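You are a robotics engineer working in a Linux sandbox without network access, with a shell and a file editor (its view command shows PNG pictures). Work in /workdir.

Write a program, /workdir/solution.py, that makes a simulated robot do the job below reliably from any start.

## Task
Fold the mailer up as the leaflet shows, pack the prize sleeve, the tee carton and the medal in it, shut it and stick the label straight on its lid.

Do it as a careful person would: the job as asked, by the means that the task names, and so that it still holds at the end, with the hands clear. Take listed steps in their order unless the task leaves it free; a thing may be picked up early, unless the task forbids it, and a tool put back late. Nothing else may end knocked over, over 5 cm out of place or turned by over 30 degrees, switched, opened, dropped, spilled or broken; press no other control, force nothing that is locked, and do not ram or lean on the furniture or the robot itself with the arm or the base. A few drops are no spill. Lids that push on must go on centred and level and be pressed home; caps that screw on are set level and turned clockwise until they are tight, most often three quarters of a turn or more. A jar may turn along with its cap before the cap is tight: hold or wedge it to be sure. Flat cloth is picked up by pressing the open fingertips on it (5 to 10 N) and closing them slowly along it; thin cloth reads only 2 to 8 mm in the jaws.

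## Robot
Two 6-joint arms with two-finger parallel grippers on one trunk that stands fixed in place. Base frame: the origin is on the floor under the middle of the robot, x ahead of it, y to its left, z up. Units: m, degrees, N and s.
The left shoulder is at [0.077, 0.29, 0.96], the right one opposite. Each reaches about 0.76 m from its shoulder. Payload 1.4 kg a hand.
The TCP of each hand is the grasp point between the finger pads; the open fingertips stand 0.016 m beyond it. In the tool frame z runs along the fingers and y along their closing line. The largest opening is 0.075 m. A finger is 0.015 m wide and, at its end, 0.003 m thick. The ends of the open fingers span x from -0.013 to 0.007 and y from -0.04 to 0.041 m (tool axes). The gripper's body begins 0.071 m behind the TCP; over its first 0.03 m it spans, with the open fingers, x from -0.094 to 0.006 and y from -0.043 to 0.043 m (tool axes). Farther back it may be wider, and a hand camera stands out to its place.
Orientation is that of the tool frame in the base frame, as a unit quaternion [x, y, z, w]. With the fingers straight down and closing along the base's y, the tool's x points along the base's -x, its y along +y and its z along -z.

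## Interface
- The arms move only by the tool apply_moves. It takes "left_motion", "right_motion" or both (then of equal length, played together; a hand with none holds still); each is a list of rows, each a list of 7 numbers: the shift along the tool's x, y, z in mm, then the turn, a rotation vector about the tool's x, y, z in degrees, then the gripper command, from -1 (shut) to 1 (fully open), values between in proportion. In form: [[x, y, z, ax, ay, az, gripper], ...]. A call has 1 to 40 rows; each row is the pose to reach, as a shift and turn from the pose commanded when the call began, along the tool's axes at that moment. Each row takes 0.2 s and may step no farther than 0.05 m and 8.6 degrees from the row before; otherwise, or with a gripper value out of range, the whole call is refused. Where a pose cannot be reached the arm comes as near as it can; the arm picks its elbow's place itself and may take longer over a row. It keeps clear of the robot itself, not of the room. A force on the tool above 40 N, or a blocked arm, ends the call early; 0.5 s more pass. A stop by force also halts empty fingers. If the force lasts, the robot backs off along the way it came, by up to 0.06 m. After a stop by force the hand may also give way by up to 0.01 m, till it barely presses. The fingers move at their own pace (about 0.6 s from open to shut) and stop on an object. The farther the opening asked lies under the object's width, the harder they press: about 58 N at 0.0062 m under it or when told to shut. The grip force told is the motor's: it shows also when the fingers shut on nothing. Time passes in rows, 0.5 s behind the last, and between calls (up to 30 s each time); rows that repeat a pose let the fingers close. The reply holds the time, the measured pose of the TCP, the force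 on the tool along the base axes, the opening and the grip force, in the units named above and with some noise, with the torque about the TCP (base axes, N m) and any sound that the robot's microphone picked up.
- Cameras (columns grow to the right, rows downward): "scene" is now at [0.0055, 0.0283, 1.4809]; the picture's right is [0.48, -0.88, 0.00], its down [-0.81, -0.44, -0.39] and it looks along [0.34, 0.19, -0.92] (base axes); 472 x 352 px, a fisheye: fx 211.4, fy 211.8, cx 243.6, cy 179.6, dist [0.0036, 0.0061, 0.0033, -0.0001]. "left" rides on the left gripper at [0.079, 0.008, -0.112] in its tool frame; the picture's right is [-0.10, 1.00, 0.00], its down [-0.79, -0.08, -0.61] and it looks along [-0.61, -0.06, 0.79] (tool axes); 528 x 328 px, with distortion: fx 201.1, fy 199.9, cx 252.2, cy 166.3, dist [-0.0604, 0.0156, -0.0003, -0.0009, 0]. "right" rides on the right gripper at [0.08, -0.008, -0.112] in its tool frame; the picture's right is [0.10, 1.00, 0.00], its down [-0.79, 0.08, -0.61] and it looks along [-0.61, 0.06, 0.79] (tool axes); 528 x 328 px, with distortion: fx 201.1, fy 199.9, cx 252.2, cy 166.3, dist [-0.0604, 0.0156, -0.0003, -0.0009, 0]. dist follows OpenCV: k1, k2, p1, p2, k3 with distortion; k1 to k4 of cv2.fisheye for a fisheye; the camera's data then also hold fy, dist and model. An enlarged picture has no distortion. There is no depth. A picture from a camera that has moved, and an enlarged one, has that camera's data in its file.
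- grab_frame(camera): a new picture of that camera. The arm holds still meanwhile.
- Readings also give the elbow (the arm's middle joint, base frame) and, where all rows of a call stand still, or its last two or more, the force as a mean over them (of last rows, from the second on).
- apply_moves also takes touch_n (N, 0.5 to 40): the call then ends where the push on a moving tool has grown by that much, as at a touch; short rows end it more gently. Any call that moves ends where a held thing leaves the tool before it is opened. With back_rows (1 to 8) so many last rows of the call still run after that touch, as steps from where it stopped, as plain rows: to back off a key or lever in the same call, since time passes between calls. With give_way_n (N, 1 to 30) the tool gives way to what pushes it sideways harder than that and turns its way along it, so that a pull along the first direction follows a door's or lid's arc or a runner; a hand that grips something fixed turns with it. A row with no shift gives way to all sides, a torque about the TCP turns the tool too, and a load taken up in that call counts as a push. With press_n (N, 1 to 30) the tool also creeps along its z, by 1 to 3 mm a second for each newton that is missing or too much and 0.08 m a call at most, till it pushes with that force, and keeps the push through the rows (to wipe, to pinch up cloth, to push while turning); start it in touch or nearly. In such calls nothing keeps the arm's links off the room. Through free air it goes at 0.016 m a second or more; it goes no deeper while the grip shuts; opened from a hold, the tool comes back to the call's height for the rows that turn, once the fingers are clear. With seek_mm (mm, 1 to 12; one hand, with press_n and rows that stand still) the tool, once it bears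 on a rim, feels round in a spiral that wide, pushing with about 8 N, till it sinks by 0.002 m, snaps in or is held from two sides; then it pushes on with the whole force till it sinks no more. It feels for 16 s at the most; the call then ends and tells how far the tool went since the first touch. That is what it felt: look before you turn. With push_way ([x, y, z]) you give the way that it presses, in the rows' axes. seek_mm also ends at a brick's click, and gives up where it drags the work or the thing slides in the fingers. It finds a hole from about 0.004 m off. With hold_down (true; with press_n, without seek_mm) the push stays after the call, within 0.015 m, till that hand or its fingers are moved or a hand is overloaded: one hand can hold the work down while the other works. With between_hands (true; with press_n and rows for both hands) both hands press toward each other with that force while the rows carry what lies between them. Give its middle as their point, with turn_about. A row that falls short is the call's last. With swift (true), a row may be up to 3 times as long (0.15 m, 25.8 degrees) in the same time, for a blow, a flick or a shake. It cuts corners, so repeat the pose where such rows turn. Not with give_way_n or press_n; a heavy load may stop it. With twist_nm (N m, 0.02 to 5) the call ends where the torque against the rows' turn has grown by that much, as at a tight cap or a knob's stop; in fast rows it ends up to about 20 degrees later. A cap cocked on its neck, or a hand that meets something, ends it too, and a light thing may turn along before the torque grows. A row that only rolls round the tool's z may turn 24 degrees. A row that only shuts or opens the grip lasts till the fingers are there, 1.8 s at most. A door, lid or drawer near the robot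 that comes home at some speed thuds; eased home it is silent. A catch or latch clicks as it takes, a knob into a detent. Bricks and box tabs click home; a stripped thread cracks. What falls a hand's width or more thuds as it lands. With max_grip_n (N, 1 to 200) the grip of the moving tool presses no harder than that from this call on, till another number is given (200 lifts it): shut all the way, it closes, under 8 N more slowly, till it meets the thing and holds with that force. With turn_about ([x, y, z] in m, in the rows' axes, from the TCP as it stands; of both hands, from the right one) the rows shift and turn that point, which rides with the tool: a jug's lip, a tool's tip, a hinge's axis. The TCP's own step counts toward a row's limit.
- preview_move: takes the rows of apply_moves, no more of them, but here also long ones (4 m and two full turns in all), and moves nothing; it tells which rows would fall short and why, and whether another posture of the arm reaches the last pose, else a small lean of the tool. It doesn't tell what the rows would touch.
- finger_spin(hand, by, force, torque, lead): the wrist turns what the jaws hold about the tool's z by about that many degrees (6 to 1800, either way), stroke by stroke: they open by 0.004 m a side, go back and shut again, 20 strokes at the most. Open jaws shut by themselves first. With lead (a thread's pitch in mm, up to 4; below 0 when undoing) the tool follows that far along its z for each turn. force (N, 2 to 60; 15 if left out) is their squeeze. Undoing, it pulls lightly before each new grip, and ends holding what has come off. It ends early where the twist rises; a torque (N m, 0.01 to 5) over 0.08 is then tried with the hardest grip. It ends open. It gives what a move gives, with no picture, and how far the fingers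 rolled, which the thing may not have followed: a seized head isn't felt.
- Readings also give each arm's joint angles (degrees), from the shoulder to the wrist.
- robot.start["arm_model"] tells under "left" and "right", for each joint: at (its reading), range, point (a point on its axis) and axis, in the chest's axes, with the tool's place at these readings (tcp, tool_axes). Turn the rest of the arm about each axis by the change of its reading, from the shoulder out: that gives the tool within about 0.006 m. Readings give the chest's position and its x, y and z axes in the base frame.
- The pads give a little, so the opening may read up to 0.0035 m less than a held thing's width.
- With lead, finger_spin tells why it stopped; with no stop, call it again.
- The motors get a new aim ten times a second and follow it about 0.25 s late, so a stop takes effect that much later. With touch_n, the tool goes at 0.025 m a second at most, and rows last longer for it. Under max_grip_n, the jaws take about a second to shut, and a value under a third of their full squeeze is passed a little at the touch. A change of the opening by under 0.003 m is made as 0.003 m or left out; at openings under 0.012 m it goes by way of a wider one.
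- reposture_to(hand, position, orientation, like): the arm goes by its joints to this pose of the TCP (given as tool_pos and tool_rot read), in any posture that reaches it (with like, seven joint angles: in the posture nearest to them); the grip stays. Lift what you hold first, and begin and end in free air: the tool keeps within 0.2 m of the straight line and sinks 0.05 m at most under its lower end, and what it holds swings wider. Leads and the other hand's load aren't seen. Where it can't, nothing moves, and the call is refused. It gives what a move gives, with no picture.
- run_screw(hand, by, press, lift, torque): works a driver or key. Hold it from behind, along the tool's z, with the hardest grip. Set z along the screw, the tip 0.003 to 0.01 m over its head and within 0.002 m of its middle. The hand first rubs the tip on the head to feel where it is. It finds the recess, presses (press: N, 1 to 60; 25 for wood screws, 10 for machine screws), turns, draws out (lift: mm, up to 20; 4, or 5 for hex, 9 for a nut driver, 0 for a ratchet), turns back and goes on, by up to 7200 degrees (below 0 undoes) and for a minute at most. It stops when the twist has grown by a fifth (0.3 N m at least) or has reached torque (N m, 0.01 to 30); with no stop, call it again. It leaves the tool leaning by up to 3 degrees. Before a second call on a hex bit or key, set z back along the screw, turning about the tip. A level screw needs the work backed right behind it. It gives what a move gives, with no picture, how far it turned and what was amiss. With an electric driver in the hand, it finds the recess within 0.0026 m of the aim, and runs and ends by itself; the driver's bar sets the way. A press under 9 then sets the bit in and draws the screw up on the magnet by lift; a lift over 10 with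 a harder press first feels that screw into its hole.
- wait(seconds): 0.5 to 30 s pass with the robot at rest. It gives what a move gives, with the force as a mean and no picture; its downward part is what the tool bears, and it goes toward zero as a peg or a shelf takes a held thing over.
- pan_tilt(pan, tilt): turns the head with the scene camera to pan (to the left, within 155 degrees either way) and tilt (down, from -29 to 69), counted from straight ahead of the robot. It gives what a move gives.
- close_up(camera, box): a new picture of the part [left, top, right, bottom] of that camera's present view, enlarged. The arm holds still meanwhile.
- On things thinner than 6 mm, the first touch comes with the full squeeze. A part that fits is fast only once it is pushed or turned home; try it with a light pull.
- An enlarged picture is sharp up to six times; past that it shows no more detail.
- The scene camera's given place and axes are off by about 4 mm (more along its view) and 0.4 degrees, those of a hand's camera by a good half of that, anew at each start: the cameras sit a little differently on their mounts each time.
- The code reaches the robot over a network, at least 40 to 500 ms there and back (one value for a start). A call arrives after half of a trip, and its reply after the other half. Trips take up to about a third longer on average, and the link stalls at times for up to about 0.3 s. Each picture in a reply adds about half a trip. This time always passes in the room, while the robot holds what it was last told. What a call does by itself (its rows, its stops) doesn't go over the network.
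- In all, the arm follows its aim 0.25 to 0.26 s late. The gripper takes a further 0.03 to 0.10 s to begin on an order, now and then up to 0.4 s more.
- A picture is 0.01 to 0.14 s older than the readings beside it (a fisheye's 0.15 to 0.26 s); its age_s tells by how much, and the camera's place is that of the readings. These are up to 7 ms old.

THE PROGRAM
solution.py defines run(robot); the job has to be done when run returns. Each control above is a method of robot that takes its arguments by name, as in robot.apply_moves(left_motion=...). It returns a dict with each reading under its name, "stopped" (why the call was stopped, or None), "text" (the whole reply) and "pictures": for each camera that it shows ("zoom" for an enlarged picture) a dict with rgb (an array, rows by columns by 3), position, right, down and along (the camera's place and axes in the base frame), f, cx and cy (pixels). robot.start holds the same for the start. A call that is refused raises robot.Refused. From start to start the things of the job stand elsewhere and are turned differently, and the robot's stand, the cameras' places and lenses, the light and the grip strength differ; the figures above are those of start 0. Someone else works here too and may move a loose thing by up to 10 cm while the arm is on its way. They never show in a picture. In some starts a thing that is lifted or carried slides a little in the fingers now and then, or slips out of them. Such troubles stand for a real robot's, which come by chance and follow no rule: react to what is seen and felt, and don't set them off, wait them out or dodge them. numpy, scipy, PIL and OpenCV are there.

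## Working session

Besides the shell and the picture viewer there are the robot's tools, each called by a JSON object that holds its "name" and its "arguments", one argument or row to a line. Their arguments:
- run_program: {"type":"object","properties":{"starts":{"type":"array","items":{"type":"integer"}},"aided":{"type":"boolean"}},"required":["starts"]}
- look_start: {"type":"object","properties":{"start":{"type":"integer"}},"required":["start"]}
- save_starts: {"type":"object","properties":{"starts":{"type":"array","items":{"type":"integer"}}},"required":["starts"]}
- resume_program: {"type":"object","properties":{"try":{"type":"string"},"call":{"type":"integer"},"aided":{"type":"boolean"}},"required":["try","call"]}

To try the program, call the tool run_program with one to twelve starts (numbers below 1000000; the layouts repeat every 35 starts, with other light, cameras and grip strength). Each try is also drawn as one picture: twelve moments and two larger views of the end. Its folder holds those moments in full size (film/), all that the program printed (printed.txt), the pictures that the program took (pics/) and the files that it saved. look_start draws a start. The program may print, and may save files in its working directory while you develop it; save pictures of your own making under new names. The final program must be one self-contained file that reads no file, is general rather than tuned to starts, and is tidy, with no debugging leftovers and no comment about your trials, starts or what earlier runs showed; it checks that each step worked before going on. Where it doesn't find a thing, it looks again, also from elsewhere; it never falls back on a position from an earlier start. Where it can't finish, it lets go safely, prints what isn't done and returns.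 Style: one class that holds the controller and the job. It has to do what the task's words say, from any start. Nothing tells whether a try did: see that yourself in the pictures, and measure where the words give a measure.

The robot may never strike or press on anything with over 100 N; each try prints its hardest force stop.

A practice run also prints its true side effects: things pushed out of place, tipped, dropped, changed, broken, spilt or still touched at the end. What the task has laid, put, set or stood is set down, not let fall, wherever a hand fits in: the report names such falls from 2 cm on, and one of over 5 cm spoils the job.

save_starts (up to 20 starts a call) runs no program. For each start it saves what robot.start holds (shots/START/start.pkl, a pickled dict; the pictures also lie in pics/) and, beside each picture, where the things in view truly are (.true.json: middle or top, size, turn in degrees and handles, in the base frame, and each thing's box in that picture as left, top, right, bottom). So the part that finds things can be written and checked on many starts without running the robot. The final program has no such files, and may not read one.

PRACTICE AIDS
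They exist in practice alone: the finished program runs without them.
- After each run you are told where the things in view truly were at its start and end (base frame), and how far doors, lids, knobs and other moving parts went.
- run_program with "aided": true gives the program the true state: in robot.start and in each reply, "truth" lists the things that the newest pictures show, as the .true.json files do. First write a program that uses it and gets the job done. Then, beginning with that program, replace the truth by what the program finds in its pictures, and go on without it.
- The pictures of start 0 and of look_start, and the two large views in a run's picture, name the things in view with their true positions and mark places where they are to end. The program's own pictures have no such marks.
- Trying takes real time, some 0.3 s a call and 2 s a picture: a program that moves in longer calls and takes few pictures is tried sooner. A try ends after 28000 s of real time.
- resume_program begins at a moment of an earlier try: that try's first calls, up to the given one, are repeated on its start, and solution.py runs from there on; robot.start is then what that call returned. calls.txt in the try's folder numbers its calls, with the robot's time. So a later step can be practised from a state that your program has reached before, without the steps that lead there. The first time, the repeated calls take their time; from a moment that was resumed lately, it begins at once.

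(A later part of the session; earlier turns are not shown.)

```bash
cd /workdir; cat src/d_control.py src/e_calib.py
```

```text
class MailerJob:
    """The arms' controller and the job. A step that goes wrong raises RuntimeError and is tried again."""

    FRICTION = np.array([0.15, 0.25, 0.3, 0.22, 0.22, 0.2])  # degrees by which each joint trails its command
    AMPLE = 9.0  # ease beyond this is of no further use
    LEVER = np.array([1, 1, 2.5])  # mm that a unit of a place's x, y and yaw counts for

    def __init__(self, robot):
        self.robot, self.reply, self.clicks = robot, robot.start, 0
        self.errors = {hand: ERROR_MEAN.copy() for hand in HANDS}
        self.sent = {hand: self.read(hand) for hand in HANDS}
        self.joints = {hand: inverse(hand, *self.sent[hand]) for hand in HANDS}
        self.aim = {hand: (*self.actual(hand), self.width(hand), np.array(TIP), np.zeros(3)) for hand in HANDS}
        self.heading = {hand: np.zeros(6) for hand in HANDS}
        self.scene, self.scene_error = None, np.zeros(6)
        self.box, self.things, self.stations, self.packed = None, {}, {}, []
        self.folds = {crease(panel, hand): 0.0 for panel in list(PANELS)[1:] for hand in HANDS}
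        self.edge, self.leaflet = None, None

    # ------------------------------------------------------------ readings

    def call(self, control, **arguments):
        reply = getattr(self.robot, control)(**arguments)
        self.clicks += 'click' in reply['text']
        if 'left_tool_pos' in reply:
            self.reply = reply
        return reply

    def read(self, hand):
        tool = Rotation.from_quat(self.reply[f'{hand}_tool_rot']).as_matrix()
        return np.array(self.reply[f'{hand}_tool_pos']) * 1000 - TABLE, tool

    def width(self, hand):
        return self.reply[f'{hand}_width'] * 1000

    def error(self, hand, q, count=ARM_ERRORS):
        return error_basis(hand, q)[:, :count] @ self.errors[hand][:count]

    def actual(self, hand):
        tcp, tool = self.read(hand)
        error = self.error(hand, inverse(hand, tcp, tool))
        return tcp + error[:3], matrix_of(error[3:]) @ tool

    def where(self, hand, tip=TIP, place=None):
        """Where a point of the tool is, in the frame that the hand's poses are given in."""
        tcp, tool = self.actual(hand)
        point = tcp + tool @ np.multiply(tip, (1, SIDE[hand], 1))
        return to_local(self.box if place is None else place, point) * (SIDE[hand], 1, 1)

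    def spheres(self, hand, q=None, load=()):
        """Balls that make up the hand, its load and its arm."""
        tcp, tool, pivots, _ = forward(hand, inverse(hand, *self.actual(hand)) if q is None else q)
        centres, radii = hand_spheres(self.width(hand))
        arm = through(pivots[1:5], 50)
        girth = np.where(np.minimum(norm(arm - pivots[2]), norm(arm - pivots[4]) + 60) < 110, 65, 50)
        return np.vstack([[*centres, *load] @ tool.T + tcp, arm]), np.r_[radii, [0] * len(load), girth]

    def robot_spheres(self):
        centres, radii = (np.concatenate(part) for part in zip(*map(self.spheres, HANDS)))
        return centres, radii + np.minimum(0.15 * radii + 4, 8)

    # ------------------------------------------------------------ motion

    def joints_for(self, hand, tcp, tool, tip, force):
        """Joint command that truly puts the tool at a pose and has its soft joints push with a force."""
        error = self.error(hand, inverse(hand, tcp, tool))
        error = self.error(hand, inverse(hand, tcp - error[:3], matrix_of(-error[3:]) @ tool))
        q = inverse(hand, tcp - error[:3], matrix_of(-error[3:]) @ tool)
        tcp, tool, pivots, axes = forward(hand, q)
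        q += np.cross(axes, tcp + tool @ tip - pivots) @ force / STIFFNESS
        goal, low, high = forward(hand, q)[0], JOINT_RANGE[0] + 1, JOINT_RANGE[1] - 1
        for _ in range(3 * int(((q < low) | (q > high)).any())):  # at a joint's limit the tool leans, but keeps its place
            q = np.clip(q, low, high)
            tcp, _, pivots, axes = forward(hand, q)
            q[:3] += np.degrees(np.linalg.solve(np.cross(axes, tcp - pivots)[:3].T, goal - tcp))
        return np.clip(q, low, high)

    def rows_for(self, aims, step, swing):
        """Joint commands and openings that take each hand straight through its aims, all hands in step."""
        rows = {hand: [] for hand in aims}
        for goals in zip(*aims.values()):
            legs = {hand: (self.aim[hand], goal) for hand, goal in zip(aims, goals)}
            count = max(max(norm(b[0] - a[0]) / step, norm(vector_of(a[1].T @ b[1])) / swing, norm(b[4] - a[4]) / 6)
                        for a, b in legs.values())
            for hand, (a, b) in legs.items():
                for share in np.linspace(0, 1, int(count) + 2)[1:]:
                    tcp, _, width, tip, force = (p + (q - p) * share for p, q in zip(a, b))
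                    tool = a[1] @ matrix_of(vector_of(a[1].T @ b[1]) * share)
                    rows[hand].append((self.joints_for(hand, tcp, tool, tip, force), width))
                self.aim[hand] = b
        return rows

    def motion(self, hand, rows):
        """Tool poses to send for these rows, with a lead for the joints' friction."""
        poses = []
        for q, width in rows:
            self.heading[hand] = np.clip(self.heading[hand] + (q - self.joints[hand]) * 5, -1, 1)
            self.joints[hand] = q
            poses.append((*forward(hand, q + self.FRICTION * self.heading[hand])[:2], width))
        return poses

    def send(self, rows, hold=0, **options):
        """Play rows in as many calls as they need. A stop drops both hands' commands, so both are sent anew."""
        queue, cuts = {hand: self.motion(hand, part + part[-1:] * hold) for hand, part in rows.items()}, 0
        while any(queue.values()):
            origin, motions, taken = dict(self.sent), {hand: [] for hand in queue}, []
            for index, poses in enumerate(zip(*queue.values())):
                legs = {hand: (*self.sent[hand], tcp - self.sent[hand][0], vector_of(self.sent[hand][1].T @ tool), width)
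                        for hand, (tcp, tool, width) in zip(queue, poses)}
                count = 1 + int(max(max(norm(leg[2]) / 49, norm(leg[3]) / 8.5) for leg in legs.values()))
                if len(taken) + count > 40:
                    break
                taken += [index] * count
                for hand, (tcp, tool, shift, swing, width) in legs.items():
                    for share in np.linspace(0, 1, count + 1)[1:]:
                        self.sent[hand] = tcp + shift * share, tool @ matrix_of(swing * share)
                        motions[hand].append(np.r_[(self.sent[hand][0] - origin[hand][0]) @ origin[hand][1],
                                                   vector_of(origin[hand][1].T @ self.sent[hand][1]),
                                                   np.clip(width / 37.5 - 1, -1, 1)].tolist())
            reply = self.call('apply_moves', **{f'{hand}_motion': motions[hand] for hand in queue}, **options)
            row = re.search(r'(?:stopped in|as the arm can:) row (\d+)', reply['text'])
            if row or reply['stopped']:
                cuts += 1
                self.sent.update({hand: self.read(hand) for hand in (HANDS if reply['stopped'] else queue)})
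                if cuts > 4 or (reply['stopped'] and 'left the tool' not in reply['text']):
                    raise RuntimeError(f'a move was cut short ({reply["stopped"] or "out of reach"})')
                length = max(map(len, queue.values()))
                for hand in set(HANDS) - set(queue):
                    queue[hand] = self.motion(hand, [(self.joints[hand], self.aim[hand][2])]) * length
            done = taken[min(int(row[1]), len(taken)) - 1 if row else -1] + 1
            queue = {hand: poses[done - bool(reply['stopped']):] for hand, poses in queue.items()}

    def move(self, hand, *poses, place=None, step=30, swing=8, **options):
        """Take a hand through poses in straight lines."""
        place = self.box if place is None else place
        self.send(self.rows_for({hand: [placed(hand, pose, place) for pose in poses]}, step, swing), **options)

    def route(self, hand, goal, load):
        """A way through joint space to the goal that keeps hand and load off everything on the table."""
        start, others = inverse(hand, *self.aim[hand][:2]), self.spheres(OTHER[hand])
        card = cKDTree(outline_points(mailer_solids(self.box, self.folds))) if self.box is not None else None

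        def cost(keys):
            path = through([start, *keys, goal], 4)
            tcp, tool = (np.array(part) for part in zip(*(forward(hand, q)[:2] for q in path)))
            centres, radii = (np.concatenate(part) for part in zip(*(self.spheres(hand, q, load) for q in path)))
            gaps = [centres[:, 2], self.room(centres, self.things), (norm(centres[:, None] - others[0]) - others[1]).min(1)]
            gaps += [card.query(centres)[0] - 4] if card else []
            crowding = np.maximum(18 + radii - np.min(gaps, 0), 0) ** 2
            return len(path) + crowding.sum() / 10 + np.maximum(-reach_margin(hand, tcp, tool), 0).sum() * 10

        options = [[]]
        if cost([]) > np.max(abs(goal - start)) / 4 + 8:
            ends, random = [forward(hand, q)[:2] for q in (start, goal)], np.random.default_rng(0)
            for _ in range(40):
                detour = random.uniform((-90, -40, 0), (30, 160, 140)) * (1, -SIDE[hand], 1)
                options.append([inverse(hand, tcp + detour * random.uniform(0.1, 1, 3), tool) for tcp, tool in ends])
        return through([start, *min(options, key=cost), goal], 12)

    def travel(self, hand, pose, place=None, load=()):
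        """Take a hand to a pose through free air; load holds points of what it carries, in tool axes."""
        aim = placed(hand, pose, self.box if place is None else place)
        if norm(aim[0] - self.aim[hand][0]) + norm(vector_of(aim[1].T @ self.aim[hand][1])) + abs(aim[2] - self.aim[hand][2]) < 1:
            return
        path = self.route(hand, inverse(hand, *aim[:2]), load)
        self.send(self.rows_for({hand: [(*forward(hand, q)[:2], *aim[2:]) for q in path]}, 48, 8.3), hold=1,
                  max_grip_n=GENTLE if len(load) else FIRM)
        if norm(self.read(hand)[0] - self.sent[hand][0]) > 8:  # the robot's idea of the command has parted from ours
            self.sent[hand] = self.read(hand)
            self.move(hand, pose, place=place, hold=1)

    def park(self, *hands):
        for hand in hands:
            self.travel(hand, PARKED, ROBOT)

    def wait(self, seconds):
        self.call('wait', seconds=seconds)

    # ------------------------------------------------------------ pictures

    def camera(self, source, picture):
        """A picture with its camera's place corrected."""
        if source == 'scene':
            pivot, error = picture['position'] * 1000 - TABLE, self.scene_error
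        else:
            pivot, error = self.read(source)[0], self.error(source, inverse(source, *self.read(source)), None)
        rot = matrix_of(error[3:])
        position = pivot + error[:3] + rot @ (picture['position'] * 1000 - TABLE - pivot)
        axes = {axis: rot @ picture[axis] for axis in ('right', 'down', 'along')}
        return dict(picture, position=(position + TABLE) / 1000, **axes)

    def view(self, source, points, margin, pitch=1.0):
        """A new top view around these points, from the scene camera (enlarged) or a hand's camera."""
        picture = self.scene if source == 'scene' else self.call('grab_frame', camera=source)['pictures'][source]
        camera = self.camera(source, picture)
        flat = shadow(camera['position'] * 1000 - TABLE, points)
        flat = np.clip(flat, np.min(points, 0)[:2] - 150, np.max(points, 0)[:2] + 150)
        low, high = flat.min(0) - margin, flat.max(0) + margin
        if source == 'scene':
            pixels = project(camera, [(x, y, 0) for x in np.linspace(low[0], high[0], 3) for y in (low[1], high[1])])
            box = np.clip([pixels.min(0), pixels.max(0) + 1], 0, picture['rgb'].shape[1::-1]).astype(int)
            camera = self.camera(source, self.call('close_up', camera=source, box=box.ravel().tolist())['pictures']['zoom'])
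        return top_view(camera, (low + high) / 2, np.max(high - low) / 2, pitch, self.robot_spheres())

    # ------------------------------------------------------------ calibration

    def camera_error(self, view, pivot, spread):
        """Shift and turn of a camera that lay its view on the flat blank, their covariance, and how well they do."""
        blank = mailer_solids(self.box, {})

        def seen(error):
            rot = matrix_of(error[3:])
            return [[((face - pivot - error[:3]) @ rot + pivot, printed) for face, printed in solid] for solid in blank]

        return fit(view, colour_map(view, 'mailer'), seen, np.zeros(6), spread, (30, 20, 12, 7, 4, 2.5, 1.5))

    def calibration_poses(self, hand, count):
        """Poses well above the things from which the hand sees the blank and that tell most about the arm."""
        random, (centres, radii) = np.random.default_rng(0), hand_spheres(75)
        blank = to_world(self.box, [(x * s, y, 0) for s in (-1, 1) for x, y in ((200, 0), (110, -95), (115, 160), (55, 245))])
        middle = to_local(ROBOT, blank.mean(0)) * (SIDE[hand], 1, 1)
        options = []
        for _ in range(2500):
            rot = facing(*random.uniform((-170, -35, -25), (20, 45, 45)))
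            pose = Pose(middle + random.uniform((-80, -160, 90), (200, 60, 150)), rot, 75)
            tcp, tool = placed(hand, pose, ROBOT)[:2]
            balls = centres @ tool.T + tcp
            x, y, z = ((blank - tcp) @ tool - CAMERA_MOUNT).T
            ahead, upward = 0.79 * z - 0.61 * x, 0.79 * x + 0.61 * z
            in_view = (abs(y) < 1.25 * ahead) & (abs(upward) < 0.8 * ahead) & (upward + 0.8 * abs(y) > 0.15 * ahead)
            if in_view.sum() >= 5 and reach_margin(hand, tcp, tool) > 7 and (balls[:, 2] - radii).min() > 88 \
                    and (self.room(balls, {}) - radii).min() > 30:
                options.append((pose, error_basis(hand, inverse(hand, tcp, tool))))
        chosen, covariance, noise = [], np.diag(ERROR_SPREAD ** 2), np.diag([1, 1, 1, 0.06, 0.06, 0.06])
        for _ in range(min(count, len(options))):
            pose, basis = options.pop(np.argmax([np.linalg.det(b @ covariance @ b.T + noise) for _, b in options]))
            covariance -= covariance @ basis.T @ np.linalg.solve(basis @ covariance @ basis.T + noise, basis @ covariance)
            chosen.append(pose)
        return sorted(chosen, key=lambda pose: atan(pose.rot[0, 0], -pose.rot[1, 0]))

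    def calibrate(self, hand):
        """Learn the arm's errors from its camera's views of the flat blank."""
        information = np.diag(ERROR_SPREAD ** -2)
        evidence, used, before = information @ ERROR_MEAN, 0, self.box
        for pose in self.calibration_poses(hand, 9):
            self.travel(hand, pose, ROBOT)
            view = self.view(hand, outline_points(mailer_solids(self.box, {})), 40)
            basis = error_basis(hand, inverse(hand, *self.read(hand)))
            expected = basis @ self.errors[hand]
            error, covariance, matched = self.camera_error(view, self.read(hand)[0] + expected[:3], [20] * 3 + [6] * 3)
            if matched > 0.6:
                weight = basis.T @ np.linalg.inv(covariance + np.diag([0.4] * 3 + [0.12] * 3) ** 2)
                information, evidence = information + weight @ basis, evidence + weight @ (expected + error)
                self.errors[hand], used = np.linalg.solve(information, evidence), used + 1
        self.park(hand)
        self.watch()
        if used < 5 or norm((self.box - before) * (1, 1, 3)) > 3:
            raise RuntimeError('the blank was not seen well, or was moved meanwhile')
```

```bash
cd /workdir; cat src/f_look.py src/g_plan.py
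```

```text
    # ------------------------------------------------------------ finding things

    def overview(self):
        """Top view of the whole table, less the leaflet."""
        self.scene = self.call('grab_frame', camera='scene')['pictures']['scene']
        view = top_view(self.camera('scene', self.scene), MIDDLE, 640, 3, self.robot_spheres())
        if self.leaflet:
            ahead = view.corner[0] + np.arange(len(view.seen)) * view.pitch
            view.seen[(self.leaflet[1] < 4) | (ahead < self.edge)] = 0
        return view

    def find_table(self):
        """Find the table's near edge and map the distance to the leaflet."""
        view = self.overview()
        share = (np.maximum(colour_map(view, 'table'), colour_map(view, 'mailer')) * view.seen).sum(0) / (view.seen.sum(0) + 1)
        ahead = view.corner[0] + np.arange(len(share)) * view.pitch
        self.edge = ahead[np.argmax(np.convolve(share, [1] * 5 + [-1] * 5, 'same') * (ahead > 100))]
        white = binary_fill_holes(np.pad(colour_map(view, 'leaflet') * view.seen > 0.5, ((0, 0), (0, 1)), 'maximum'))
        white = cv2.morphologyEx(np.uint8(white[:, :-1] & (ahead > self.edge)), cv2.MORPH_OPEN, disc(view, 36))
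        if not white.any():
            raise RuntimeError('the leaflet was not found')
        self.leaflet = view, np.maximum(distance_transform_edt(1 - white) * view.pitch - 6, 0)

    def measure(self, name, near, base=0, source='scene'):
        """The place of a prize or the label near a spot, or None."""
        def solids(place):
            return thing_solids(name, place, base)

        view = self.view(source, outline_points(solids(near)), 50)
        colour = colour_map(view, name)
        place = search(view, colour, solids, near, near[2] + np.arange(-90, 90, 6), 2)
        place, covariance, matched = fit(view, colour, solids, place, (10, 10, 10), (5, 3, 2))
        return place if matched > 0.55 and np.diag(covariance).max() < 2 else None

    def find(self, name):
        """Measure a thing where it was; else look over the whole table, at last with the hands out of the way."""
        for attempt in range(name not in self.things, 3):
            near = self.things.get(name)
            if attempt:
                self.park(*HANDS[:2 * attempt - 2])
                view = self.overview()
                near = search(view, colour_map(view, name), lambda place: thing_solids(name, place), MIDDLE, range(-180, 0, 20), 2)
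            place = self.measure(name, near)
            if place is not None:
                self.things[name] = place
                return place
        raise RuntimeError(f'the {name} was not found')

    def find_block(self):
        """Measure the label and the block that it lies on; the label's free end is its frame's -y."""
        if 'block' in self.things:
            self.things['label'] = np.r_[to_world(self.things['block'], -BLOCK_BEHIND_LABEL)[:2], self.things['block'][2]]
        try:
            label = self.find('label')
        finally:
            self.things.pop('label', None)
        label[2] = wrap(label[2] + 90, 180) - 90
        self.things['block'] = np.r_[to_world(label, BLOCK_BEHIND_LABEL)[:2], label[2]]
        return label

    def watch(self, doubts=None):
        """Measure the mailer's place and folds; doubts give a range for each fold that is not known roughly."""
        names = list(self.folds)

        def solids(values):
            return mailer_solids(values[:3], dict(self.folds, **dict(zip(names, values[3:]))))

        for attempt in range(3):
            near = self.box
            if attempt or near is None:
                view = self.overview()
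                near = search(view, colour_map(view, 'mailer'), solids, MIDDLE, range(-180, 180, 8), 4)
            view = self.view('scene', outline_points(solids(near)), 45)
            colour = colour_map(view, 'mailer')
            near = search(view, colour, solids, near, near[2] + np.arange(-12, 13, 3), 4)
            near = fit(view, colour, solids, near, (20, 20, 10), (10, 5, 3))[0]
            values = [*near, *likely_folds(view, colour, near, self.folds, doubts or {}).values()]
            values, covariance, self.matched = fit(view, colour, solids, values, [5, 5, 3] + [3] * len(names), (5, 3, 2))
            if self.matched > 0.45 and np.diag(covariance)[:3].max() < 2:
                self.box, self.folds = values[:3], dict(zip(names, values[3:]))
                return
        raise RuntimeError('the mailer was not recognised')

    # ------------------------------------------------------------ planning

    def room(self, points, things):
        """Distance from each point to the leaflet or the nearest of these things."""
        gaps = [sample(*self.leaflet, np.clip(points, -600, 1100)) if self.leaflet else np.full(points.shape[:-1], np.inf)]
        return np.min(gaps + [cuboid_distance(place, SIZES[name], points) for name, place in things.items() if name in SIZES], 0)

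    def fixtures(self):
        return {'block': self.things['block']}

    def ease(self, hand, poses, places, things):
        """How easily the hand takes all the poses at each place; below zero it cannot, or would touch something."""
        places = np.reshape(places, (-1, 3))
        ease = np.full(len(places), self.AMPLE)
        for pose in poses:
            live, (centres, radii) = ease > -self.AMPLE, hand_spheres(pose.width)
            tcp, tool, _, tip, _ = placed(hand, pose, places[live])
            gap = (self.room(tcp[:, None] + centres @ tool.swapaxes(1, 2), things) - radii).min(1)
            if pose.at[2] < 5:  # fingers that bear on the table need it under them
                gap = np.minimum(gap, (tcp + tool @ TIP)[:, 0] - abs(tool[:, 0, 1]) * pose.width / 2 - self.edge - 4)
            ease[live] = np.min([ease[live], reach_margin(hand, tcp, tool), gap / 2], 0)
        return ease

    def box_ease(self, folds, places):
        """The like for the mailer, which must stay off the fixtures and on the table."""
        places = np.reshape(places, (-1, 1, 3))
        points = to_world(places, outline_points(mailer_solids((0, 0, 0), folds), 35))
        gaps = [self.room(points, self.fixtures()).min(1), (points[..., 0] + points[..., 2]).min(1) - self.edge + 45,
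                places[:, 0, 0] - self.edge - 65]
        return np.minimum(np.min(gaps, 0) / 2, self.AMPLE)

    def fitness(self, station, places):
        folds, needs = STATIONS[station]
        places, ease = np.reshape(places, (-1, 3)), self.box_ease(folds, places)
        for hand, options in needs:
            live = ease > -self.AMPLE
            ease[live] = np.minimum(ease[live], np.max([self.ease(hand, poses, places[live], self.fixtures()) for poses in options], 0))
        return ease

    def choose(self, hand, options, place, things):
        return max(options, key=lambda poses: self.ease(hand, poses, place, things).min())

    def apart(self, a, b):
        return norm(wrap(np.subtract(a, b), np.array([1e4, 1e4, 360])) * self.LEVER)

    def way(self, start, goal, folds):
        """Places that lead the mailer from one place to another, turning either way and round what is between."""
        def cost(places):
            return len(places) + np.sum((self.AMPLE - self.box_ease(folds, places)) ** 2) / 4

        def path(swing, detour):
            keys = np.linspace(start, (*goal[:2], start[2] + swing), 5)[[0, 1, 3, 4]] + np.outer([0, 1, 1, 0], detour)
            return np.array([start, *through(keys * self.LEVER, 12) / self.LEVER])

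        swing = wrap(goal[2] - start[2])
        swings = [swing, swing - np.copysign(360, swing)][:1 + (abs(swing) > 90)]
        return min((path(swing, (x, y, 0)) for swing in swings for x in (0, -25, 25, 50) for y in (0, 40, -40, 80, 130)), key=cost)

    def plan(self):
        """Choose where the mailer stands for each part of the work."""
        grid = np.array(list(product(range(300, 541, 15), range(-120, 301, 20), range(-138, 1, 6))), float)
        place = self.box
        for station in STATIONS:
            far = self.apart(grid, place)
            place = self.stations[station] = grid[np.argmax(self.fitness(station, grid) - far / 100 - (far > 0))]

    def used_space(self, first):
        """Balls that hold the mailer and the hands from a station on, as far as they come near the table."""
        place, folds, points, balls = self.box, self.folds, [], []
        for station, goal in list(self.stations.items())[list(STATIONS).index(first):]:
            points.extend(to_world(self.way(place, goal, folds)[:, None], outline_points(mailer_solids((0, 0, 0), folds), 30)))
            place, (folds, needs) = goal, STATIONS[station]
            for hand, options in needs:
                for pose in self.choose(hand, options, place, self.fixtures()):
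                    (tcp, tool), (centres, radii) = placed(hand, pose, place)[:2], hand_spheres(pose.width)
                    balls.append(np.c_[tcp + centres @ tool.T, radii])
        balls = np.vstack(balls + [np.insert(np.vstack(points), 3, 5, axis=1)])
        return balls[balls[:, 2] - balls[:, 3] < 70]
```

```bash
cd /workdir; cat src/h_hands.py src/i_steps.py
```

```text
    # ------------------------------------------------------------ taking and letting go

    def approach(self, hand, pose):
        """Bring a hand near the mailer, and see that the mailer has stayed where it was meanwhile."""
        self.travel(hand, pose)
        view = self.view('scene', outline_points(mailer_solids(self.box, self.folds)), 45, 2)
        astray = (colour_map(view, 'mailer') - render(view, mailer_solids(self.box, self.folds), 1)) * view.seen
        if cv2.erode(np.uint8(astray > 0.5), disc(view, 6)).sum() > 40:
            raise RuntimeError('the mailer was moved')

    def clamp(self, hand, pose, thickness=CARD, newtons=FIRM, place=None):
        """Shut the jaws at a pose, on something of that thickness."""
        self.move(hand, pose, place=place, step=8, hold=2 if newtons > 50 else 5, max_grip_n=newtons)
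        self.check_grip(hand, thickness)

    def check_grip(self, hand, thickness=CARD):
        if abs(self.width(hand) - thickness) > 1.7 + thickness / 15:
            raise RuntimeError(f'the {hand} hand holds {self.width(hand):.1f} mm instead of {thickness} mm')

    def take(self, hand, pose, opening=36, back=32, rise=45, **grip):
        ready = shifted(pose, back=back, width=opening)
        self.approach(hand, shifted(ready, rise * Z))
        self.move(hand, ready, shifted(pose, width=opening), step=20, hold=1)
        self.clamp(hand, pose, **grip)

    def release(self, hand, opening=24, back=32, rise=50):
        """Stop pushing, open the jaws where they are, draw them off and park."""
        tcp, tool, width, tip, _ = self.aim[hand]
        opening, off = max(opening, width), tcp - back * tool[:, 2]
        keys = [(tcp, width), (tcp, opening), (tcp, opening), (off + 0.35 * rise * Z, opening), (off + rise * Z, opening)]
        self.send(self.rows_for({hand: [(at, tool, jaws, tip, np.zeros(3)) for at, jaws in keys]}, 25, 8))
        self.park(hand)

    def let_go(self):
        """Free both hands from whatever they are at, first the one that is not holding the work."""
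        for hand in sorted(HANDS, key=lambda hand: norm(self.aim[hand][4])) * 3:
            if norm(self.actual(hand)[0] - placed(hand, PARKED, ROBOT)[0]) > 20:
                self.aim[hand] = (*self.actual(hand), self.width(hand), self.aim[hand][3], np.zeros(3))
                with suppress(RuntimeError, self.robot.Refused):
                    self.release(hand, min(self.width(hand) + 20, 75))

    def hold_flat(self, hand):
        """Hold the blank down by this hand's side panel."""
        pose = self.choose(hand, HOLD_FLAT, self.box, self.things)[0]
        self.approach(hand, shifted(pose, 70 * Z))
        self.move(hand, shifted(pose, 10 * Z), shifted(pose, 5 * Z), pose, shifted(pose, force=down(3)), shifted(pose, force=down(12)))

    # ------------------------------------------------------------ moving the mailer and the prizes

    def push(self, places):
        """Slide the flat blank through these places under the fingertips of both hands."""
        middles, swings = to_world(places, 15 * Y), places[:, 2] - (places[0, 2] + places[-1, 2]) / 2
        frames, aims = np.c_[middles[:, :2], swings - 90], {}
        for hand in HANDS:
            options = [[Pose(100 * X, facing(camera, ahead, 15), 0)] for camera in (-50, -90) for ahead in (10, -5, 25)]
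            pose = self.choose(hand, options, frames, self.things)[0]
            self.travel(hand, shifted(pose, 70 * Z), frames[0])
            path = [placed(hand, pose, frame) for frame in frames]
            steps = np.diff([aim[0] for aim in path], axis=0)
            pushes = [(*aim[:4], down(5) + 3 * step / (norm(step) + 1)) for aim, step in zip(path[1:], steps)]
            landing = [shifted(pose, height * Z) for height in (70, 40, 15, 8, 3, 0)] + [shifted(pose, force=down(5))] * 2
            aims[hand] = [placed(hand, pose, frames[0]) for pose in landing] + pushes + pushes[-1:] \
                + [placed(hand, pose, frames[-1]) for pose in landing[::-1]]
        self.approach(hand, self.pose_of(hand))
        self.send(self.rows_for(aims, 31, 8))
        self.park(*HANDS)

    def pose_of(self, hand):
        """The hand's present aim as a pose in the mailer's frame."""
        tcp, tool, width = self.aim[hand][:3]
        axes = turn(Z, self.box[2]) * (SIDE[hand], 1, 1)
        return Pose((tcp - self.box * (1, 1, 0)) @ axes, axes.T @ tool * (1, SIDE[hand], 1), width, (0, 0, 0))

    def carry(self, hand, poses, station):
        """Slide the mailer to a station by a panel in the jaws, while the hand goes through the poses."""
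        places = self.way(self.box, self.stations[station], self.folds)
        count = max(len(places), len(poses))
        aims = [placed(hand, poses[(i + 1) * (len(poses) - 1) // count], places[(i + 1) * (len(places) - 1) // count]) for i in range(count)]
        self.send(self.rows_for({hand: aims}, 14, 5), hold=2)
        self.box = self.stations[station].copy()
        self.check_grip(hand)

    def at_station(self, station):
        here, there = self.fitness(station, [self.box, self.stations[station]])
        far = self.apart(self.box, self.stations[station])
        return far < 12 or (far < 45 and here > there - 3.5)

    def stage(self, station):
        """Bring the mailer to a station, with the prizes out of the way."""
        self.clear_way(station)
        for _ in range(7):
            if self.at_station(station):
                return
            places = self.way(self.box, self.stations[station], self.folds)
            if self.folds['front'] < 45:
                strokes = int(np.ptp(places[:, 2]) // 62) + 1
                self.push(places[:len(places) // strokes + 1])
            else:
                hand = max(HANDS, key=lambda hand: self.ease(hand, [HOLD_FRONT], places, self.things).min())
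                self.take(hand, HOLD_FRONT, 40)
                self.carry(hand, [HOLD_FRONT], station)
                self.release(hand, 30)
            self.box = self.box if self.folds['front'] >= 45 else places[min(len(places) // strokes, len(places) - 1)]
            self.watch()
        raise RuntimeError('the mailer could not be slid into place')

    def prize_grip(self, name, place, leans, things):
        """The easiest way to take a prize at a place: its ease, the hand, the lean and the prize's frame."""
        frames = np.add(place, np.outer(range(0, 360, 90 if name == 'medal' else 180), Z))
        things, ways = {other: at for other, at in things.items() if other != name}, []
        for hand, lean in product(HANDS, leans):
            pose = shifted(on_prize(name, lean), width=SIZES[name][0] + 24)
            ease = self.ease(hand, [pose, shifted(pose, 25 * Z, 52)], frames, things)
            ways.append((ease.max() - abs(lean - 30) / 30 - SIDE[hand] * place[1] / 1000, hand, lean, frames[ease.argmax()]))
        return max(ways, key=lambda way: way[0])

    def pick(self, name, hand, lean, frame):
        """Lift a prize a little; gives its outline in tool axes."""
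        pose = on_prize(name, lean)
        ready = shifted(pose, width=SIZES[name][0] + 24)
        self.travel(hand, shifted(ready, 25 * Z, 52), frame)
        seen = self.measure(name, frame, source=hand)
        if seen is None or norm(seen[:2] - frame[:2]) > 14:
            raise RuntimeError(f'the {name} was moved')
        frame = np.r_[(frame[:2] + seen[:2]) / 2, frame[2]]
        self.move(hand, shifted(ready, 30 * Z), ready, place=frame, step=15, hold=1)
        self.clamp(hand, pose, SIZES[name][0] - 1, GENTLE, frame)
        self.move(hand, shifted(pose, 25 * Z), place=frame)
        del self.things[name]
        tcp, tool = placed(hand, pose, frame)[:2]
        return (outline_points(thing_solids(name, frame), 30) * (1, 1, 0) - tcp) @ tool

    def set_down(self, name, hand, pose, place, slack):
        self.check_grip(hand, SIZES[name][0] - 1)
        self.move(hand, shifted(pose, 4 * Z), shifted(pose, force=down(1.5)), place=place, step=10, hold=2)
        self.release(hand, self.width(hand) + slack, 15, 80)

    def shift(self, name, used):
        """Put a prize on a free spot, from which it is easily packed."""
        _, hand, lean, frame = self.prize_grip(name, self.find(name), (30, 15, 45, 0, 58), self.things)
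        view = self.overview()
        bare = distance_transform_edt(colour_map(view, 'table') * view.seen + render(view, thing_solids(name, frame), 1) > 0.5)
        spots = np.array(list(product(range(240, 640, 20), range(-560, 561, 20), (-120, -90, -60))), float)
        spots = spots[sample(view, bare, spots) * view.pitch > 55]
        things = {other: at for other, at in self.things.items() if other != name}
        poses = [shifted(on_prize(name, angle), by, width=75) for angle in (lean, 30) for by in (0, (0, -20, 65))]
        gaps = np.array([np.min(cuboid_distance(spot, SIZES[name], used[:, :3]) - used[:, 3]) for spot in spots])
        gaps = np.minimum(gaps - 10, self.room(spots * (1, 1, 0), things) - 65)
        ease = np.minimum(self.ease(hand, poses, spots, dict(things, **{'open box': self.stations['packing']})), gaps / 2)
        spot = spots[np.argmax(ease - self.apart(spots, frame) / 200)]
        self.travel(hand, shifted(on_prize(name, lean), 25 * Z), spot, self.pick(name, hand, lean, frame))
        self.things[name] = spot
        self.set_down(name, hand, on_prize(name, lean), spot, 20)

    def clear_way(self, station):
        """Move those prizes that lie where the work goes on from this station, or that are awkward to pack."""
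        loose = [name for name in PRIZES if name not in self.packed]
        view = self.overview()
        for name in loose:
            shape = render(view, thing_solids(name, self.things[name]), 1) * view.seen if name in self.things else None
            if shape is None or np.sum(shape * colour_map(view, name)) < 0.25 * np.sum(shape):
                self.find(name)
        used = self.used_space(station)
        for name in sorted(loose, key=lambda name: self.things[name][0]):
            place, things = self.things[name], {**self.things, 'open box': self.stations['packing']}
            if np.min(cuboid_distance(place, SIZES[name], used[:, :3]) - used[:, 3]) < (10 if station == 'front' else 0) \
                    or self.prize_grip(name, place, [30], things)[0] < 2:
                self.shift(name, used)

    # ------------------------------------------------------------ folding

    def angles(self, hand, panel):
        return [self.folds[crease(name, hand)] for name in chain(panel)]

    def expect(self, hand, panel, angles):
        self.folds.update(zip([crease(name, hand) for name in chain(panel)], angles))

    def pinch(self, hand, rim):
        """Press one finger on a flat panel, catch its rim with the other, and tilt the hand to bend the rim up."""
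        level = pinching(rim)
        middle = level._replace(at=level.at + 37.5 * outward(rim) - Z, tip=TIP)
        self.approach(hand, shifted(level, 70 * Z))
        self.move(hand, shifted(level, 10 * Z), shifted(level, 5 * Z), middle, shifted(middle, force=down(3)),
                  shifted(middle, force=down(rim.press)), hold=1, max_grip_n=FIRM)
        self.move(hand, shifted(middle, force=down(rim.press), width=67), hold=1)
        self.move(hand, shifted(middle, force=down(rim.press), width=0), max_grip_n=rim.squeeze)
        first = self.width(hand)
        pivot = self.where(hand, finger(rim.pinch.side, first)) * (1, 1, 0)
        for tilt in (4, 15, 30):
            self.move(hand, pinching(rim, tilt, self.width(hand), rim.press)._replace(at=pivot, width=0), swing=2.5)
            if self.width(hand) < first - 8 - 0.3 * tilt:
                break
        self.move(hand, *(pinching(rim, tilt, 75, push)._replace(at=pivot) for push in (12, 12, 0)),
                  pinching(rim, tilt / 2)._replace(at=pivot + 70 * Z))
        self.park(hand)

    def lift(self, hand, rim):
        """Get a panel that lies flat, or nearly, into the jaws; gives its fold angles there."""
        panel = rim.grip.panel
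        for count in range(7):
            rot, shift = folded(panel, self.angles(hand, panel))
            height = (rot @ ((*rim.pinch.point, 0) - 5 * outward(rim)) + shift)[2] - CARD / 2
            if sum(self.angles(hand, panel)) > 30:
                self.take(hand, astride(rim.grip, self.angles(hand, panel)), 30)
                return self.angles(hand, panel)
            if height > max(10 - count, 6):
                path = scooping(rim)
                self.approach(hand, path[0])
                self.move(hand, *path[1:], step=9, hold=1)
                self.clamp(hand, astride(rim.grip, rim.angles))
                return rim.angles
            self.pinch(hand, rim)
            self.watch({crease(panel, hand): (0, 32)})
        raise RuntimeError(f'the {crease(panel, hand)} panel would not lift')

    def bend(self, hand, grip, keys, push, dwell=0):
        self.move(hand, *bending(grip, keys, push), hold=2)
        self.check_grip(hand)
        if dwell:
            self.wait(dwell)

    def fold_front(self, hand='left'):
        self.stage('front')
        self.hold_flat(OTHER[hand])
        start = self.lift(hand, FRONT_RIM)
        self.release(OTHER[hand], 0)
        self.bend(hand, FRONT_RIM.grip, [np.ravel(start), [150]], 6, 20)
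        self.bend(hand, FRONT_RIM.grip, [150, 86], 2)
        self.folds['front'] = 86
        self.carry(hand, [astride(FRONT_RIM.grip, 86)], 'ear')
        self.release(hand, 30)

    def fold_handle(self, hand='left'):
        """Bend up one back ear, as a handle for the back wall."""
        self.stage('ear')
        self.hold_flat(OTHER[hand])
        start = np.ravel(self.lift(hand, EAR_RIM))[-1]
        self.bend(hand, EAR_RIM.grip, [start, 112], 3, 6)
        self.bend(hand, EAR_RIM.grip, [112, 65], 1)
        self.expect(hand, 'back ear', (0, 65))
        self.release(hand)
        self.release(OTHER[hand], 0)

    def fold_back(self, hand='left'):
        start = self.angles(hand, 'back ear')
        self.stage('ear' if start[0] < 40 else 'back')
        self.take(hand, astride(BACK_EAR, start), 30)
        if start[0] < 40:
            self.bend(hand, BACK_EAR, [start, (35, 65)], 4)
            self.expect(hand, 'back ear', (35, 65))
            self.carry(hand, bending(BACK_EAR, [(35, 65), BACK_WALL_KEYS[0]], 1), 'back')
        self.bend(hand, BACK_EAR, BACK_WALL_KEYS if start[0] < 40 else [start] + BACK_WALL_KEYS[2:], 6, 20)
        self.bend(hand, BACK_EAR, [BACK_WALL_KEYS[-1], (83, 0)], 2)
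        self.expect(hand, 'back ear', (83, 0))
        self.carry(hand, [astride(BACK_EAR, (83, 0))], 'left ears')
        self.release(hand)

    def fold_ears(self, hand):
        self.stage(f'{hand} ears')
        self.hold_flat(OTHER[hand])
        for grip, wall, most in ((BACK_EAR, 76, 138), (FRONT_EAR, 86, 145)):
            start = np.maximum(self.angles(hand, grip.panel), 2)
            if start[1] < 70:
                self.take(hand, astride(grip, start))
                self.bend(hand, grip, [start, (wall, 60), (wall, most)], 1, 6)
                self.bend(hand, grip, [(wall, most), (wall, 88)], 0)
                self.folds[crease(grip.panel, hand)] = 82
                self.release(hand, 20, 40, 70)
        self.release(OTHER[hand], 0)

    def fold_side(self, hand):
        """Bend a side up, roll its inner panel over the ears into the box, and press its tab into the floor's slot."""
        holder, station = OTHER[hand], f'{hand} side'
        self.clear_way(station)
        self.take(holder, HOLD_FRONT, 40)
        self.carry(holder, [HOLD_FRONT], station)
        self.move(holder, shifted(HOLD_FRONT, force=down(12)), hold=1)
        self.folds['front'] = 88
        self.watch()
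        if self.folds[f'{hand} outer'] < 25:
            self.bend(hand, SIDE_RIM.grip, [self.lift(hand, SIDE_RIM)] + SIDE_KEYS[1:], 1.5)
            self.expect(hand, 'inner', (34, 2, 15))
            self.release(hand, 40, 55, 20)
        if self.folds['back'] < 86.5 and self.folds[f'{holder} outer'] < 45:
            self.release(holder, 30)
            self.watch()
            start = self.angles(holder, 'back ear')
            self.take(holder, astride(HOLD_BACK, start), 30)
            self.bend(holder, HOLD_BACK, [start, (90, start[1])], 6)
            self.folds['back'] = 90
        self.watch()
        self.approach(hand, shifted(RAISE_SIDE[0], (45, 0, 60)))
        self.move(hand, shifted(RAISE_SIDE[0], (35, 0, 10)), *RAISE_SIDE, step=20, hold=1)
        self.expect(hand, 'inner', (90, 90, 90))
        self.move(hand, *ROLL_SIDE, step=10, swing=3, hold=2)
        self.move(hand, *PULL_SIDE, hold=2, max_grip_n=45)
        wall = Pose((80, -4, 9), straddling(-1), 0)
        self.clamp(hand, wall, 9, 20)
        self.release(holder, 26, 25, 60)
        self.move(hand, *LATCH_SIDE, hold=3)
        self.move(hand, LATCH_SIDE[-1]._replace(width=30, tip=finger(1, 22), force=down(0)), shifted(wall, 5 * Z, width=60),
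                  shifted(wall, (0, -6, 76), width=60), max_grip_n=FIRM)
        self.park(hand)

    # ------------------------------------------------------------ packing and shutting

    def pack(self, name):
        self.watch()
        self.stage('packing')
        _, hand, lean, frame = self.prize_grip(name, self.find(name), [30], {**self.things, 'open box': self.box})
        path = packing(name, hand)
        self.travel(hand, path[0], load=self.pick(name, hand, lean, frame))
        self.check_grip(hand, SIZES[name][0] - 1)
        self.move(hand, *path[1:-2], step=35, hold=1)
        self.set_down(name, hand, path[-1], self.box, 7)
        self.packed.append(name)

    def fold_wing(self, hand):
        self.stage('packing')
        self.take(OTHER[hand], HOLD_SIDE, 26, 30, 30, thickness=9, newtons=20)
        self.move(OTHER[hand], shifted(HOLD_SIDE, force=down(6)))
        self.approach(hand, shifted(PUSH_WING[0], (60, -30, 30)))
        self.move(hand, shifted(PUSH_WING[0], (45, 0, 15)), *PUSH_WING, hold=1)
        self.move(hand, *SQUEEZE_WING, hold=3, max_grip_n=15)
        self.wait(8)
        self.folds[f'{hand} wing'] = 82
        self.move(hand, *LEAVE_WING, max_grip_n=FIRM)
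        self.park(hand)
        self.release(OTHER[hand], 22, 20, 60)

    def fold_flap(self, hand='right'):
        self.stage('packing')
        start = self.angles(hand, 'flap')
        self.take(hand, astride(FLAP_END, start), 44, 65, 0)
        self.bend(hand, FLAP_END, [start, (88, -7, 95)], 3, 5)
        self.bend(hand, FLAP_END, [(88, -7, 95), (88, 0, 55)], 1)
        self.expect(hand, 'flap', (89, 0, 50))
        self.release(hand, 24, 75, 0)

    def shut_lid(self, hand='right'):
        """Curl the flap under the lid, bring it down behind the front wall and press the lid home."""
        first = TUCK_FLAP[0]
        self.approach(hand, shifted(first, (70, -10, 35)))
        self.move(hand, shifted(first, (30, 5, 28)), shifted(first, (0, 4, 10)), first, step=12, hold=1, max_grip_n=20)
        self.move(hand, *TUCK_FLAP, hold=2)
        self.expect(hand, 'flap', (90, 90, 90))
        spot = self.where(hand, finger(-1, 32, 7))
        self.move(hand, *along(partial(on_lid, spot), [(42, 32, 5), (10, 40, 4), (0, 64, 4)], 6), hold=2)
        for rise in (2, 5, 8, 11, 14):  # the flap springs forward off the prizes, and then the lid can sink
            self.move(hand, on_lid(spot + rise * Z, 0, 64, 1), hold=3)
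            self.move(hand, on_lid(spot - 14 * Z, 0, 64, 3), step=5, hold=2)
            if self.where(hand, finger(-1, 64, 7))[2] < spot[2] - 7:
                self.move(hand, on_lid((18, spot[1] - 6, 57), -3, 64, 12), step=5, hold=3)
                self.wait(5)
                break
        self.release(hand, 64, 20, 70)

    def stick_label(self):
        self.watch()
        label = self.find_block()
        seat = np.r_[to_world(self.box, LABEL_SEAT)[:2], self.box[2]]
        things, ways = {'shut box': self.box}, []
        for hand, tilt, across in product(HANDS, (60, 50, 40), (0, 15, -15, 30, -30)):
            poses = [on_label(tilt, across), on_label(tilt, across, -70, 20), on_label(tilt, across, -15, 60)]
            ease = self.ease(hand, poses, label, things)[0], self.ease(hand, poses, seat, self.things)[0]
            ways.append((min(*ease, 7) + tilt / 10 - abs(across) / 15, hand, partial(on_label, tilt, across)))
        _, hand, pose = max(ways, key=lambda way: way[0])
        self.travel(hand, shifted(pose(-75, 20), width=30), label)
        self.move(hand, shifted(pose(-55, 3), width=30), shifted(pose(-18, 3), width=30), place=label, step=12, hold=2)
        self.move(hand, pose(), place=label, hold=4, max_grip_n=FIRM)
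        self.move(hand, pose(-21, 20), pose(-15, 40), pose(-15, 70), place=label, step=6, hold=1)
        self.travel(hand, pose(-16, 60), seat)
        self.move(hand, pose(-16, 27), pose(-21, 13), pose(-23, 2), place=seat, step=5, hold=2)
        presser = shifted(HOLD_LABEL, (SIDE[OTHER[hand]] * LABEL_SEAT[0] + 5) * X)
        self.travel(OTHER[hand], shifted(presser, (25, 0, 55)))
        self.move(OTHER[hand], shifted(presser, 12 * Z), presser, presser._replace(force=HOLD_LABEL.force), step=10, hold=2)
        opened = [shifted(pose(y, z), width=16, tip=finger(1, 16)) for y, z in ((-23, 2), (-23, 2), (-23, 2), (-50, 5), (-85, 20))]
        self.move(hand, *opened, place=seat, step=6)
        self.park(hand)
        self.release(OTHER[hand], 0)

    # ------------------------------------------------------------ the job

    def survey(self):
        self.call('pan_tilt', pan=0, tilt=60)
        self.park(*sorted(HANDS, key=lambda hand: SIDE[hand] * self.read(hand)[0][1]))
        self.leaflet = None
        self.find_table()
        self.watch()
        view = self.view('scene', outline_points(mailer_solids(self.box, {})), 35)
        self.scene_error += self.camera_error(view, view.eye, [4, 4, 6, 0.4, 0.4, 0.4])[0]
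        for name in PRIZES:
            self.find(name)
        self.find_block()
        self.plan()

    def fold(self, action, goals, doubts):
        """Do a folding action unless the goals' folds have their least angles, and look at what came of it."""
        def short():
            return [name for name, least in goals.items() if self.folds[name] < least]

        if short():
            try:
                action()
            finally:
                self.let_go()
                self.watch(doubts)
        if short():
            raise RuntimeError(f'the {" and ".join(short())} fold did not stay')

    def steps(self):
        def fold(action, least, *names, doubts=None):
            return partial(self.fold, action, dict.fromkeys(names, least), {**dict.fromkeys(names, (-15, 105)), **(doubts or {})})

        steps = {'finding the things': self.survey}
        steps.update({f'calibrating the {hand} arm': partial(self.calibrate, hand) for hand in HANDS})
        steps['folding the front wall'] = fold(self.fold_front, 72, 'front')
        steps['bending a back ear'] = fold(self.fold_handle, 45, 'left back ear')
        steps['folding the back wall'] = fold(self.fold_back, 68, 'back', doubts={'left back ear': (-20, 80)})
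        for hand in HANDS:
            steps[f'folding the {hand} ears'] = fold(partial(self.fold_ears, hand), 66, f'{hand} back ear', f'{hand} front ear')
        for hand in HANDS:
            steps[f'folding the {hand} side wall'] = fold(partial(self.fold_side, hand), 72, *(f'{hand} {name}' for name in chain('inner')))
        steps.update({f'packing the {name}': partial(self.pack, name) for name in PRIZES})
        steps.update({f'folding the {hand} wing': fold(partial(self.fold_wing, hand), 72, f'{hand} wing') for hand in HANDS})
        steps['folding the flap'] = fold(self.fold_flap, 38, 'flap')
        steps['shutting the lid'] = fold(self.shut_lid, 80, 'lid', doubts={'flap': (30, 120)})
        steps['sticking the label on'] = self.stick_label
        return steps

    def attempt(self, step):
        """Do a step, again if it goes wrong; gives what went wrong at last, or None."""
        for _ in range(4):
            try:
                self.let_go()
                return step()
            except (RuntimeError, self.robot.Refused) as error:
                trouble = error
        self.let_go()
        return trouble

    def run(self):
        steps = self.steps()
        for index, name in enumerate(steps):
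            trouble = self.attempt(steps[name])
            if trouble:
                print(f'Gave up {name}: {trouble}. Not done: {", ".join(list(steps)[index:])}.')
                return
        print('The mailer is folded, packed, shut and labelled.')


def run(robot):
    MailerJob(robot).run()
```

```bash
cd /workdir; cat src/z_dev.py dev/mk dev/ed.py dev/lg
```

```text
# ================================================================ development only
import pickle, time, traceback, os, zlib, base64, sys
np.set_printoptions(precision=1, suppress=True, linewidth=220)
LOG = open('log.txt', 'w')
def log(*a): print(*a, file=LOG, flush=True)
SHORT = {'front wall': 'front', 'back wall': 'back', 'lid': 'lid', 'tuck flap': 'flap'}
for _s in HANDS:
    for _k, _v in {'outer wall': 'outer', 'wall top': 'top', 'inner wall': 'inner', 'front ear': 'front ear', 'back ear': 'back ear', 'lid wing': 'wing'}.items(): SHORT[f'{_s} {_k}'] = f'{_s} {_v}'
def abbr(n): return {'front': 'F', 'back': 'B', 'lid': 'L', 'flap': 'T'}.get(n) or n[0].upper() + ''.join(w[0] for w in n.split()[1:])
class Halt(Exception): pass
class Dev(MailerJob):
    n = 0; truth = {}; index = 0; STOP = 99; TRIES = 99
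    def say(self, *a): log(f'[{self.n} {self.reply["time_s"]:.0f}s]', *a)
    def call(self, control, **k):
        try: r = super().call(control, **k)
        except Exception as e:
            self.n += 1; self.say('REFUSED', str(e)[:300]); raise
        self.n += 1
        if control in ('apply_moves', 'wait'):
            for line in r['text'].split('\n'):
                key = line.split(':')[0]
                if not (key.startswith(('time_s', 'left_', 'right_', 'chest', 'head pan', 'truth', 'stops so far')) or 'joints allow' in key): self.say('  !', self.stack(), line[:200])
            with open('moves.txt', 'a') as f:
                print(self.n, self.stack(), *(f"{h[0]} tip {self.where(h) if self.box is not None else ''} lag {self.actual(h)[0] - self.aim[h][0]} w {self.width(h):.1f} F {np.array(r[h + '_ft_force']).round()}" for h in HANDS if h + '_motion' in k), file=f)
        if r.get('pictures') and control in ('grab_frame', 'close_up'):
            self.truth = {t['name']: t for t in r.get('truth') or []}
            pic = dict(next(iter(r['pictures'].values()))); pic['rgb'] = cv2.imencode('.png', pic['rgb'][:, :, ::-1])[1]
            with open(f'p_{self.n:04d}.pkl', 'wb') as f:
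                pickle.dump(dict(source=k['camera'], control=control, picture=pic, stack=self.stack(), reply={a: b for a, b in self.reply.items() if a not in ('pictures', 'arm_model', 'text')}, truth=self.truth, state=self.state(False)), f)
        return r
    def stack(self):
        f, names = sys._getframe(), []
        while f: names.append(f.f_code.co_name); f = f.f_back
        names = [n for n in names[::-1] if hasattr(MailerJob, n) and n not in ('call', 'send', 'run', 'attempt', 'fold')]
        return '>'.join(n for n, m in zip(names, [None] + names) if n != m)
    def state(self, full=True):
        s = {k: v for k, v in self.__dict__.items() if k not in ('robot', 'reply', 'scene', 'truth', 'leaflet', 'STOP', 'TRIES')}
        if full and self.leaflet is not None:
            v = self.leaflet[0]; s['leaflet'] = (tuple(v._replace(rgb=None, seen=None)), np.uint8(np.minimum(self.leaflet[1].round(), 255)))
            s['scene'] = dict(self.scene, rgb=np.zeros_like(self.scene['rgb']))
        return s
    def restore(self, blob):
        s = pickle.loads(zlib.decompress(base64.b64decode(blob))); s['leaflet'] = View(*s['leaflet'][0]), np.float64(s['leaflet'][1]); self.__dict__.update(s)
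    def true_place(self, name, d=0):
        t = self.truth.get(name)
        return t and 'centre' in t and np.array([t['centre'][0] * 1000, t['centre'][1] * 1000, t['yaw'] + d])
    def watch(self, doubts=None):
        self.doubts = doubts
        try: super().watch(doubts)
        finally:
            T = {SHORT.get(n[7:]): t.get('now') for n, t in self.truth.items() if SHORT.get(n[7:])}; p = self.true_place('mailer')
            self.say('watch', self.box, f'm{self.matched:.2f}', '' if p is None or self.box is None else f"err {wrap(self.box - p)} tilt {self.truth['mailer']['tilt']}",
                     ' '.join(f"{abbr(n)}={a:.0f}" + (f"({T[n]:.0f})" if n in T and abs(T[n] - a) > 2.5 else '') for n, a in self.folds.items() if max(abs(a), abs(T.get(n, 0))) > 3.5))
    def measure(self, name, near, base=0, source='scene'):
        r = super().measure(name, near, base, source); p = self.true_place({'sleeve': 'prize sleeve'}.get(name, name), 0 if name == 'label' else -90)
        self.say('measure', name, source, r, '' if p is None or r is None else f"err {wrap(r - p, np.array([999, 999, 90]))}"); return r
    def check_grip(self, hand, *a): self.say('grip', self.stack(), hand, f'{self.width(hand):.1f}'); super().check_grip(hand, *a)
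    def plan(self): super().plan(); self.say('plan edge', self.edge, {n: f'{p} {self.fitness(n, p)[0]:.0f}' for n, p in self.stations.items()})
    def calibrate(self, hand): super().calibrate(hand); self.say('errors', hand, self.errors[hand] * np.r_[[1] * 6, [10] * 4, [1] * 11])
    def shift(self, name, used): self.say('SHIFT', name, self.things.get(name)); super().shift(name, used); self.say('shifted to', self.things.get(name))
    def steps(self):
        def wrapped(index, name, step):
            def go():
                if index >= self.STOP: raise Halt
                self.index = index
                with open(f'ck_{self.n:04d}.b64', 'wb') as f: f.write(base64.b64encode(zlib.compress(pickle.dumps(self.state()))))
                self.say('== STEP', index, name)
                try: return step()
                except (RuntimeError, self.robot.Refused) as e:
                    self.say('FAILED', name, ':', str(e)[:150], '/', e.__context__, [f.name for f in traceback.extract_tb(e.__traceback__)][2:]); print('retry', self.n, name, ':', str(e)[:80])
                    self.TRIES -= 1
                    if self.TRIES <= 0: raise Halt
                    raise
            return go
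        return {name: wrapped(i, name, step) for i, (name, step) in enumerate(super().steps().items()) if i >= self.index}
    def run(self):
        t = time.time()
        try: super().run()
        except Halt: print('halt at', self.index)
        except Exception: log(traceback.format_exc()); print(traceback.format_exc()[-400:])
        self.say('END real', round(time.time() - t), 'cpu', round(time.process_time()))
#!/usr/bin/env python3
# usage: mk [stop=N] [tries=N] [from=RUN:CALL] [x=file]
import sys,glob
a=dict(x.split('=') for x in sys.argv[1:])
s=''.join(open(f).read() for f in sorted(glob.glob('/workdir/src/[a-w]_*.py')))+open('/workdir/src/z_dev.py').read()
if 'x' in a: s+=open('/workdir/src/'+a['x']).read()
s+='def run(robot):\n    j = Dev(robot)\n'
if 'from' in a:
    r,c=a['from'].split(':'); f=glob.glob(f'/workdir/runs/{r}/ck_{int(c):04d}.b64')[0]; s+=f'    j.restore({open(f).read()!r})\n'
s+=f"    j.STOP, j.TRIES = {a.get('stop',99)}, {a.get('tries',99)}\n    j.run()\n"
open('/workdir/solution.py','w').write(s); compile(s,'s','exec')
import glob
def rep(a,b,n=1):
    hits=[(f,open(f).read()) for f in sorted(glob.glob('/workdir/src/[a-z]_*.py'))]; c=sum(s.count(a) for _,s in hits)
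    assert c==n,(c,a)
    for f,s in hits:
        if a in s: open(f,'w').write(s.replace(a,b))
def redef(name,new):
    import re
    for f in sorted(glob.glob('/workdir/src/[a-w]_*.py')):
        s=open(f).read(); ind=re.match(r' *',new.lstrip('\n'))[0] if new else '    '
        m=re.search(rf'^{ind}def {name}\(.*?\n(?=\n*(?: {{0,{len(ind)}}}\S|\Z))',s,re.S|re.M)
        if m: open(f,'w').write(s[:m.start()]+(new.strip('\n')+'\n' if new else '')+s[m.end()+(0 if new else 1):]); return
    raise KeyError(name)
#!/bin/bash
# lg RUN from [to]
awk -v a=$2 -v b=${3:-9999} '{n=substr($1,2)+0} n>=a&&n<=b' /workdir/runs/$1/log.txt | sed -E 's/>check_grip//; s/fold_//; s/ tilt 0//; s/stage>clear_way>//; s/hand out of reach, approached as far as the arm can: row [0-9]+ //; s/\[([0-9]+) [0-9]+s\]/\1/; s/ +/ /g; s/ \/ None.*//' | cut -c1-${W:-210}
```

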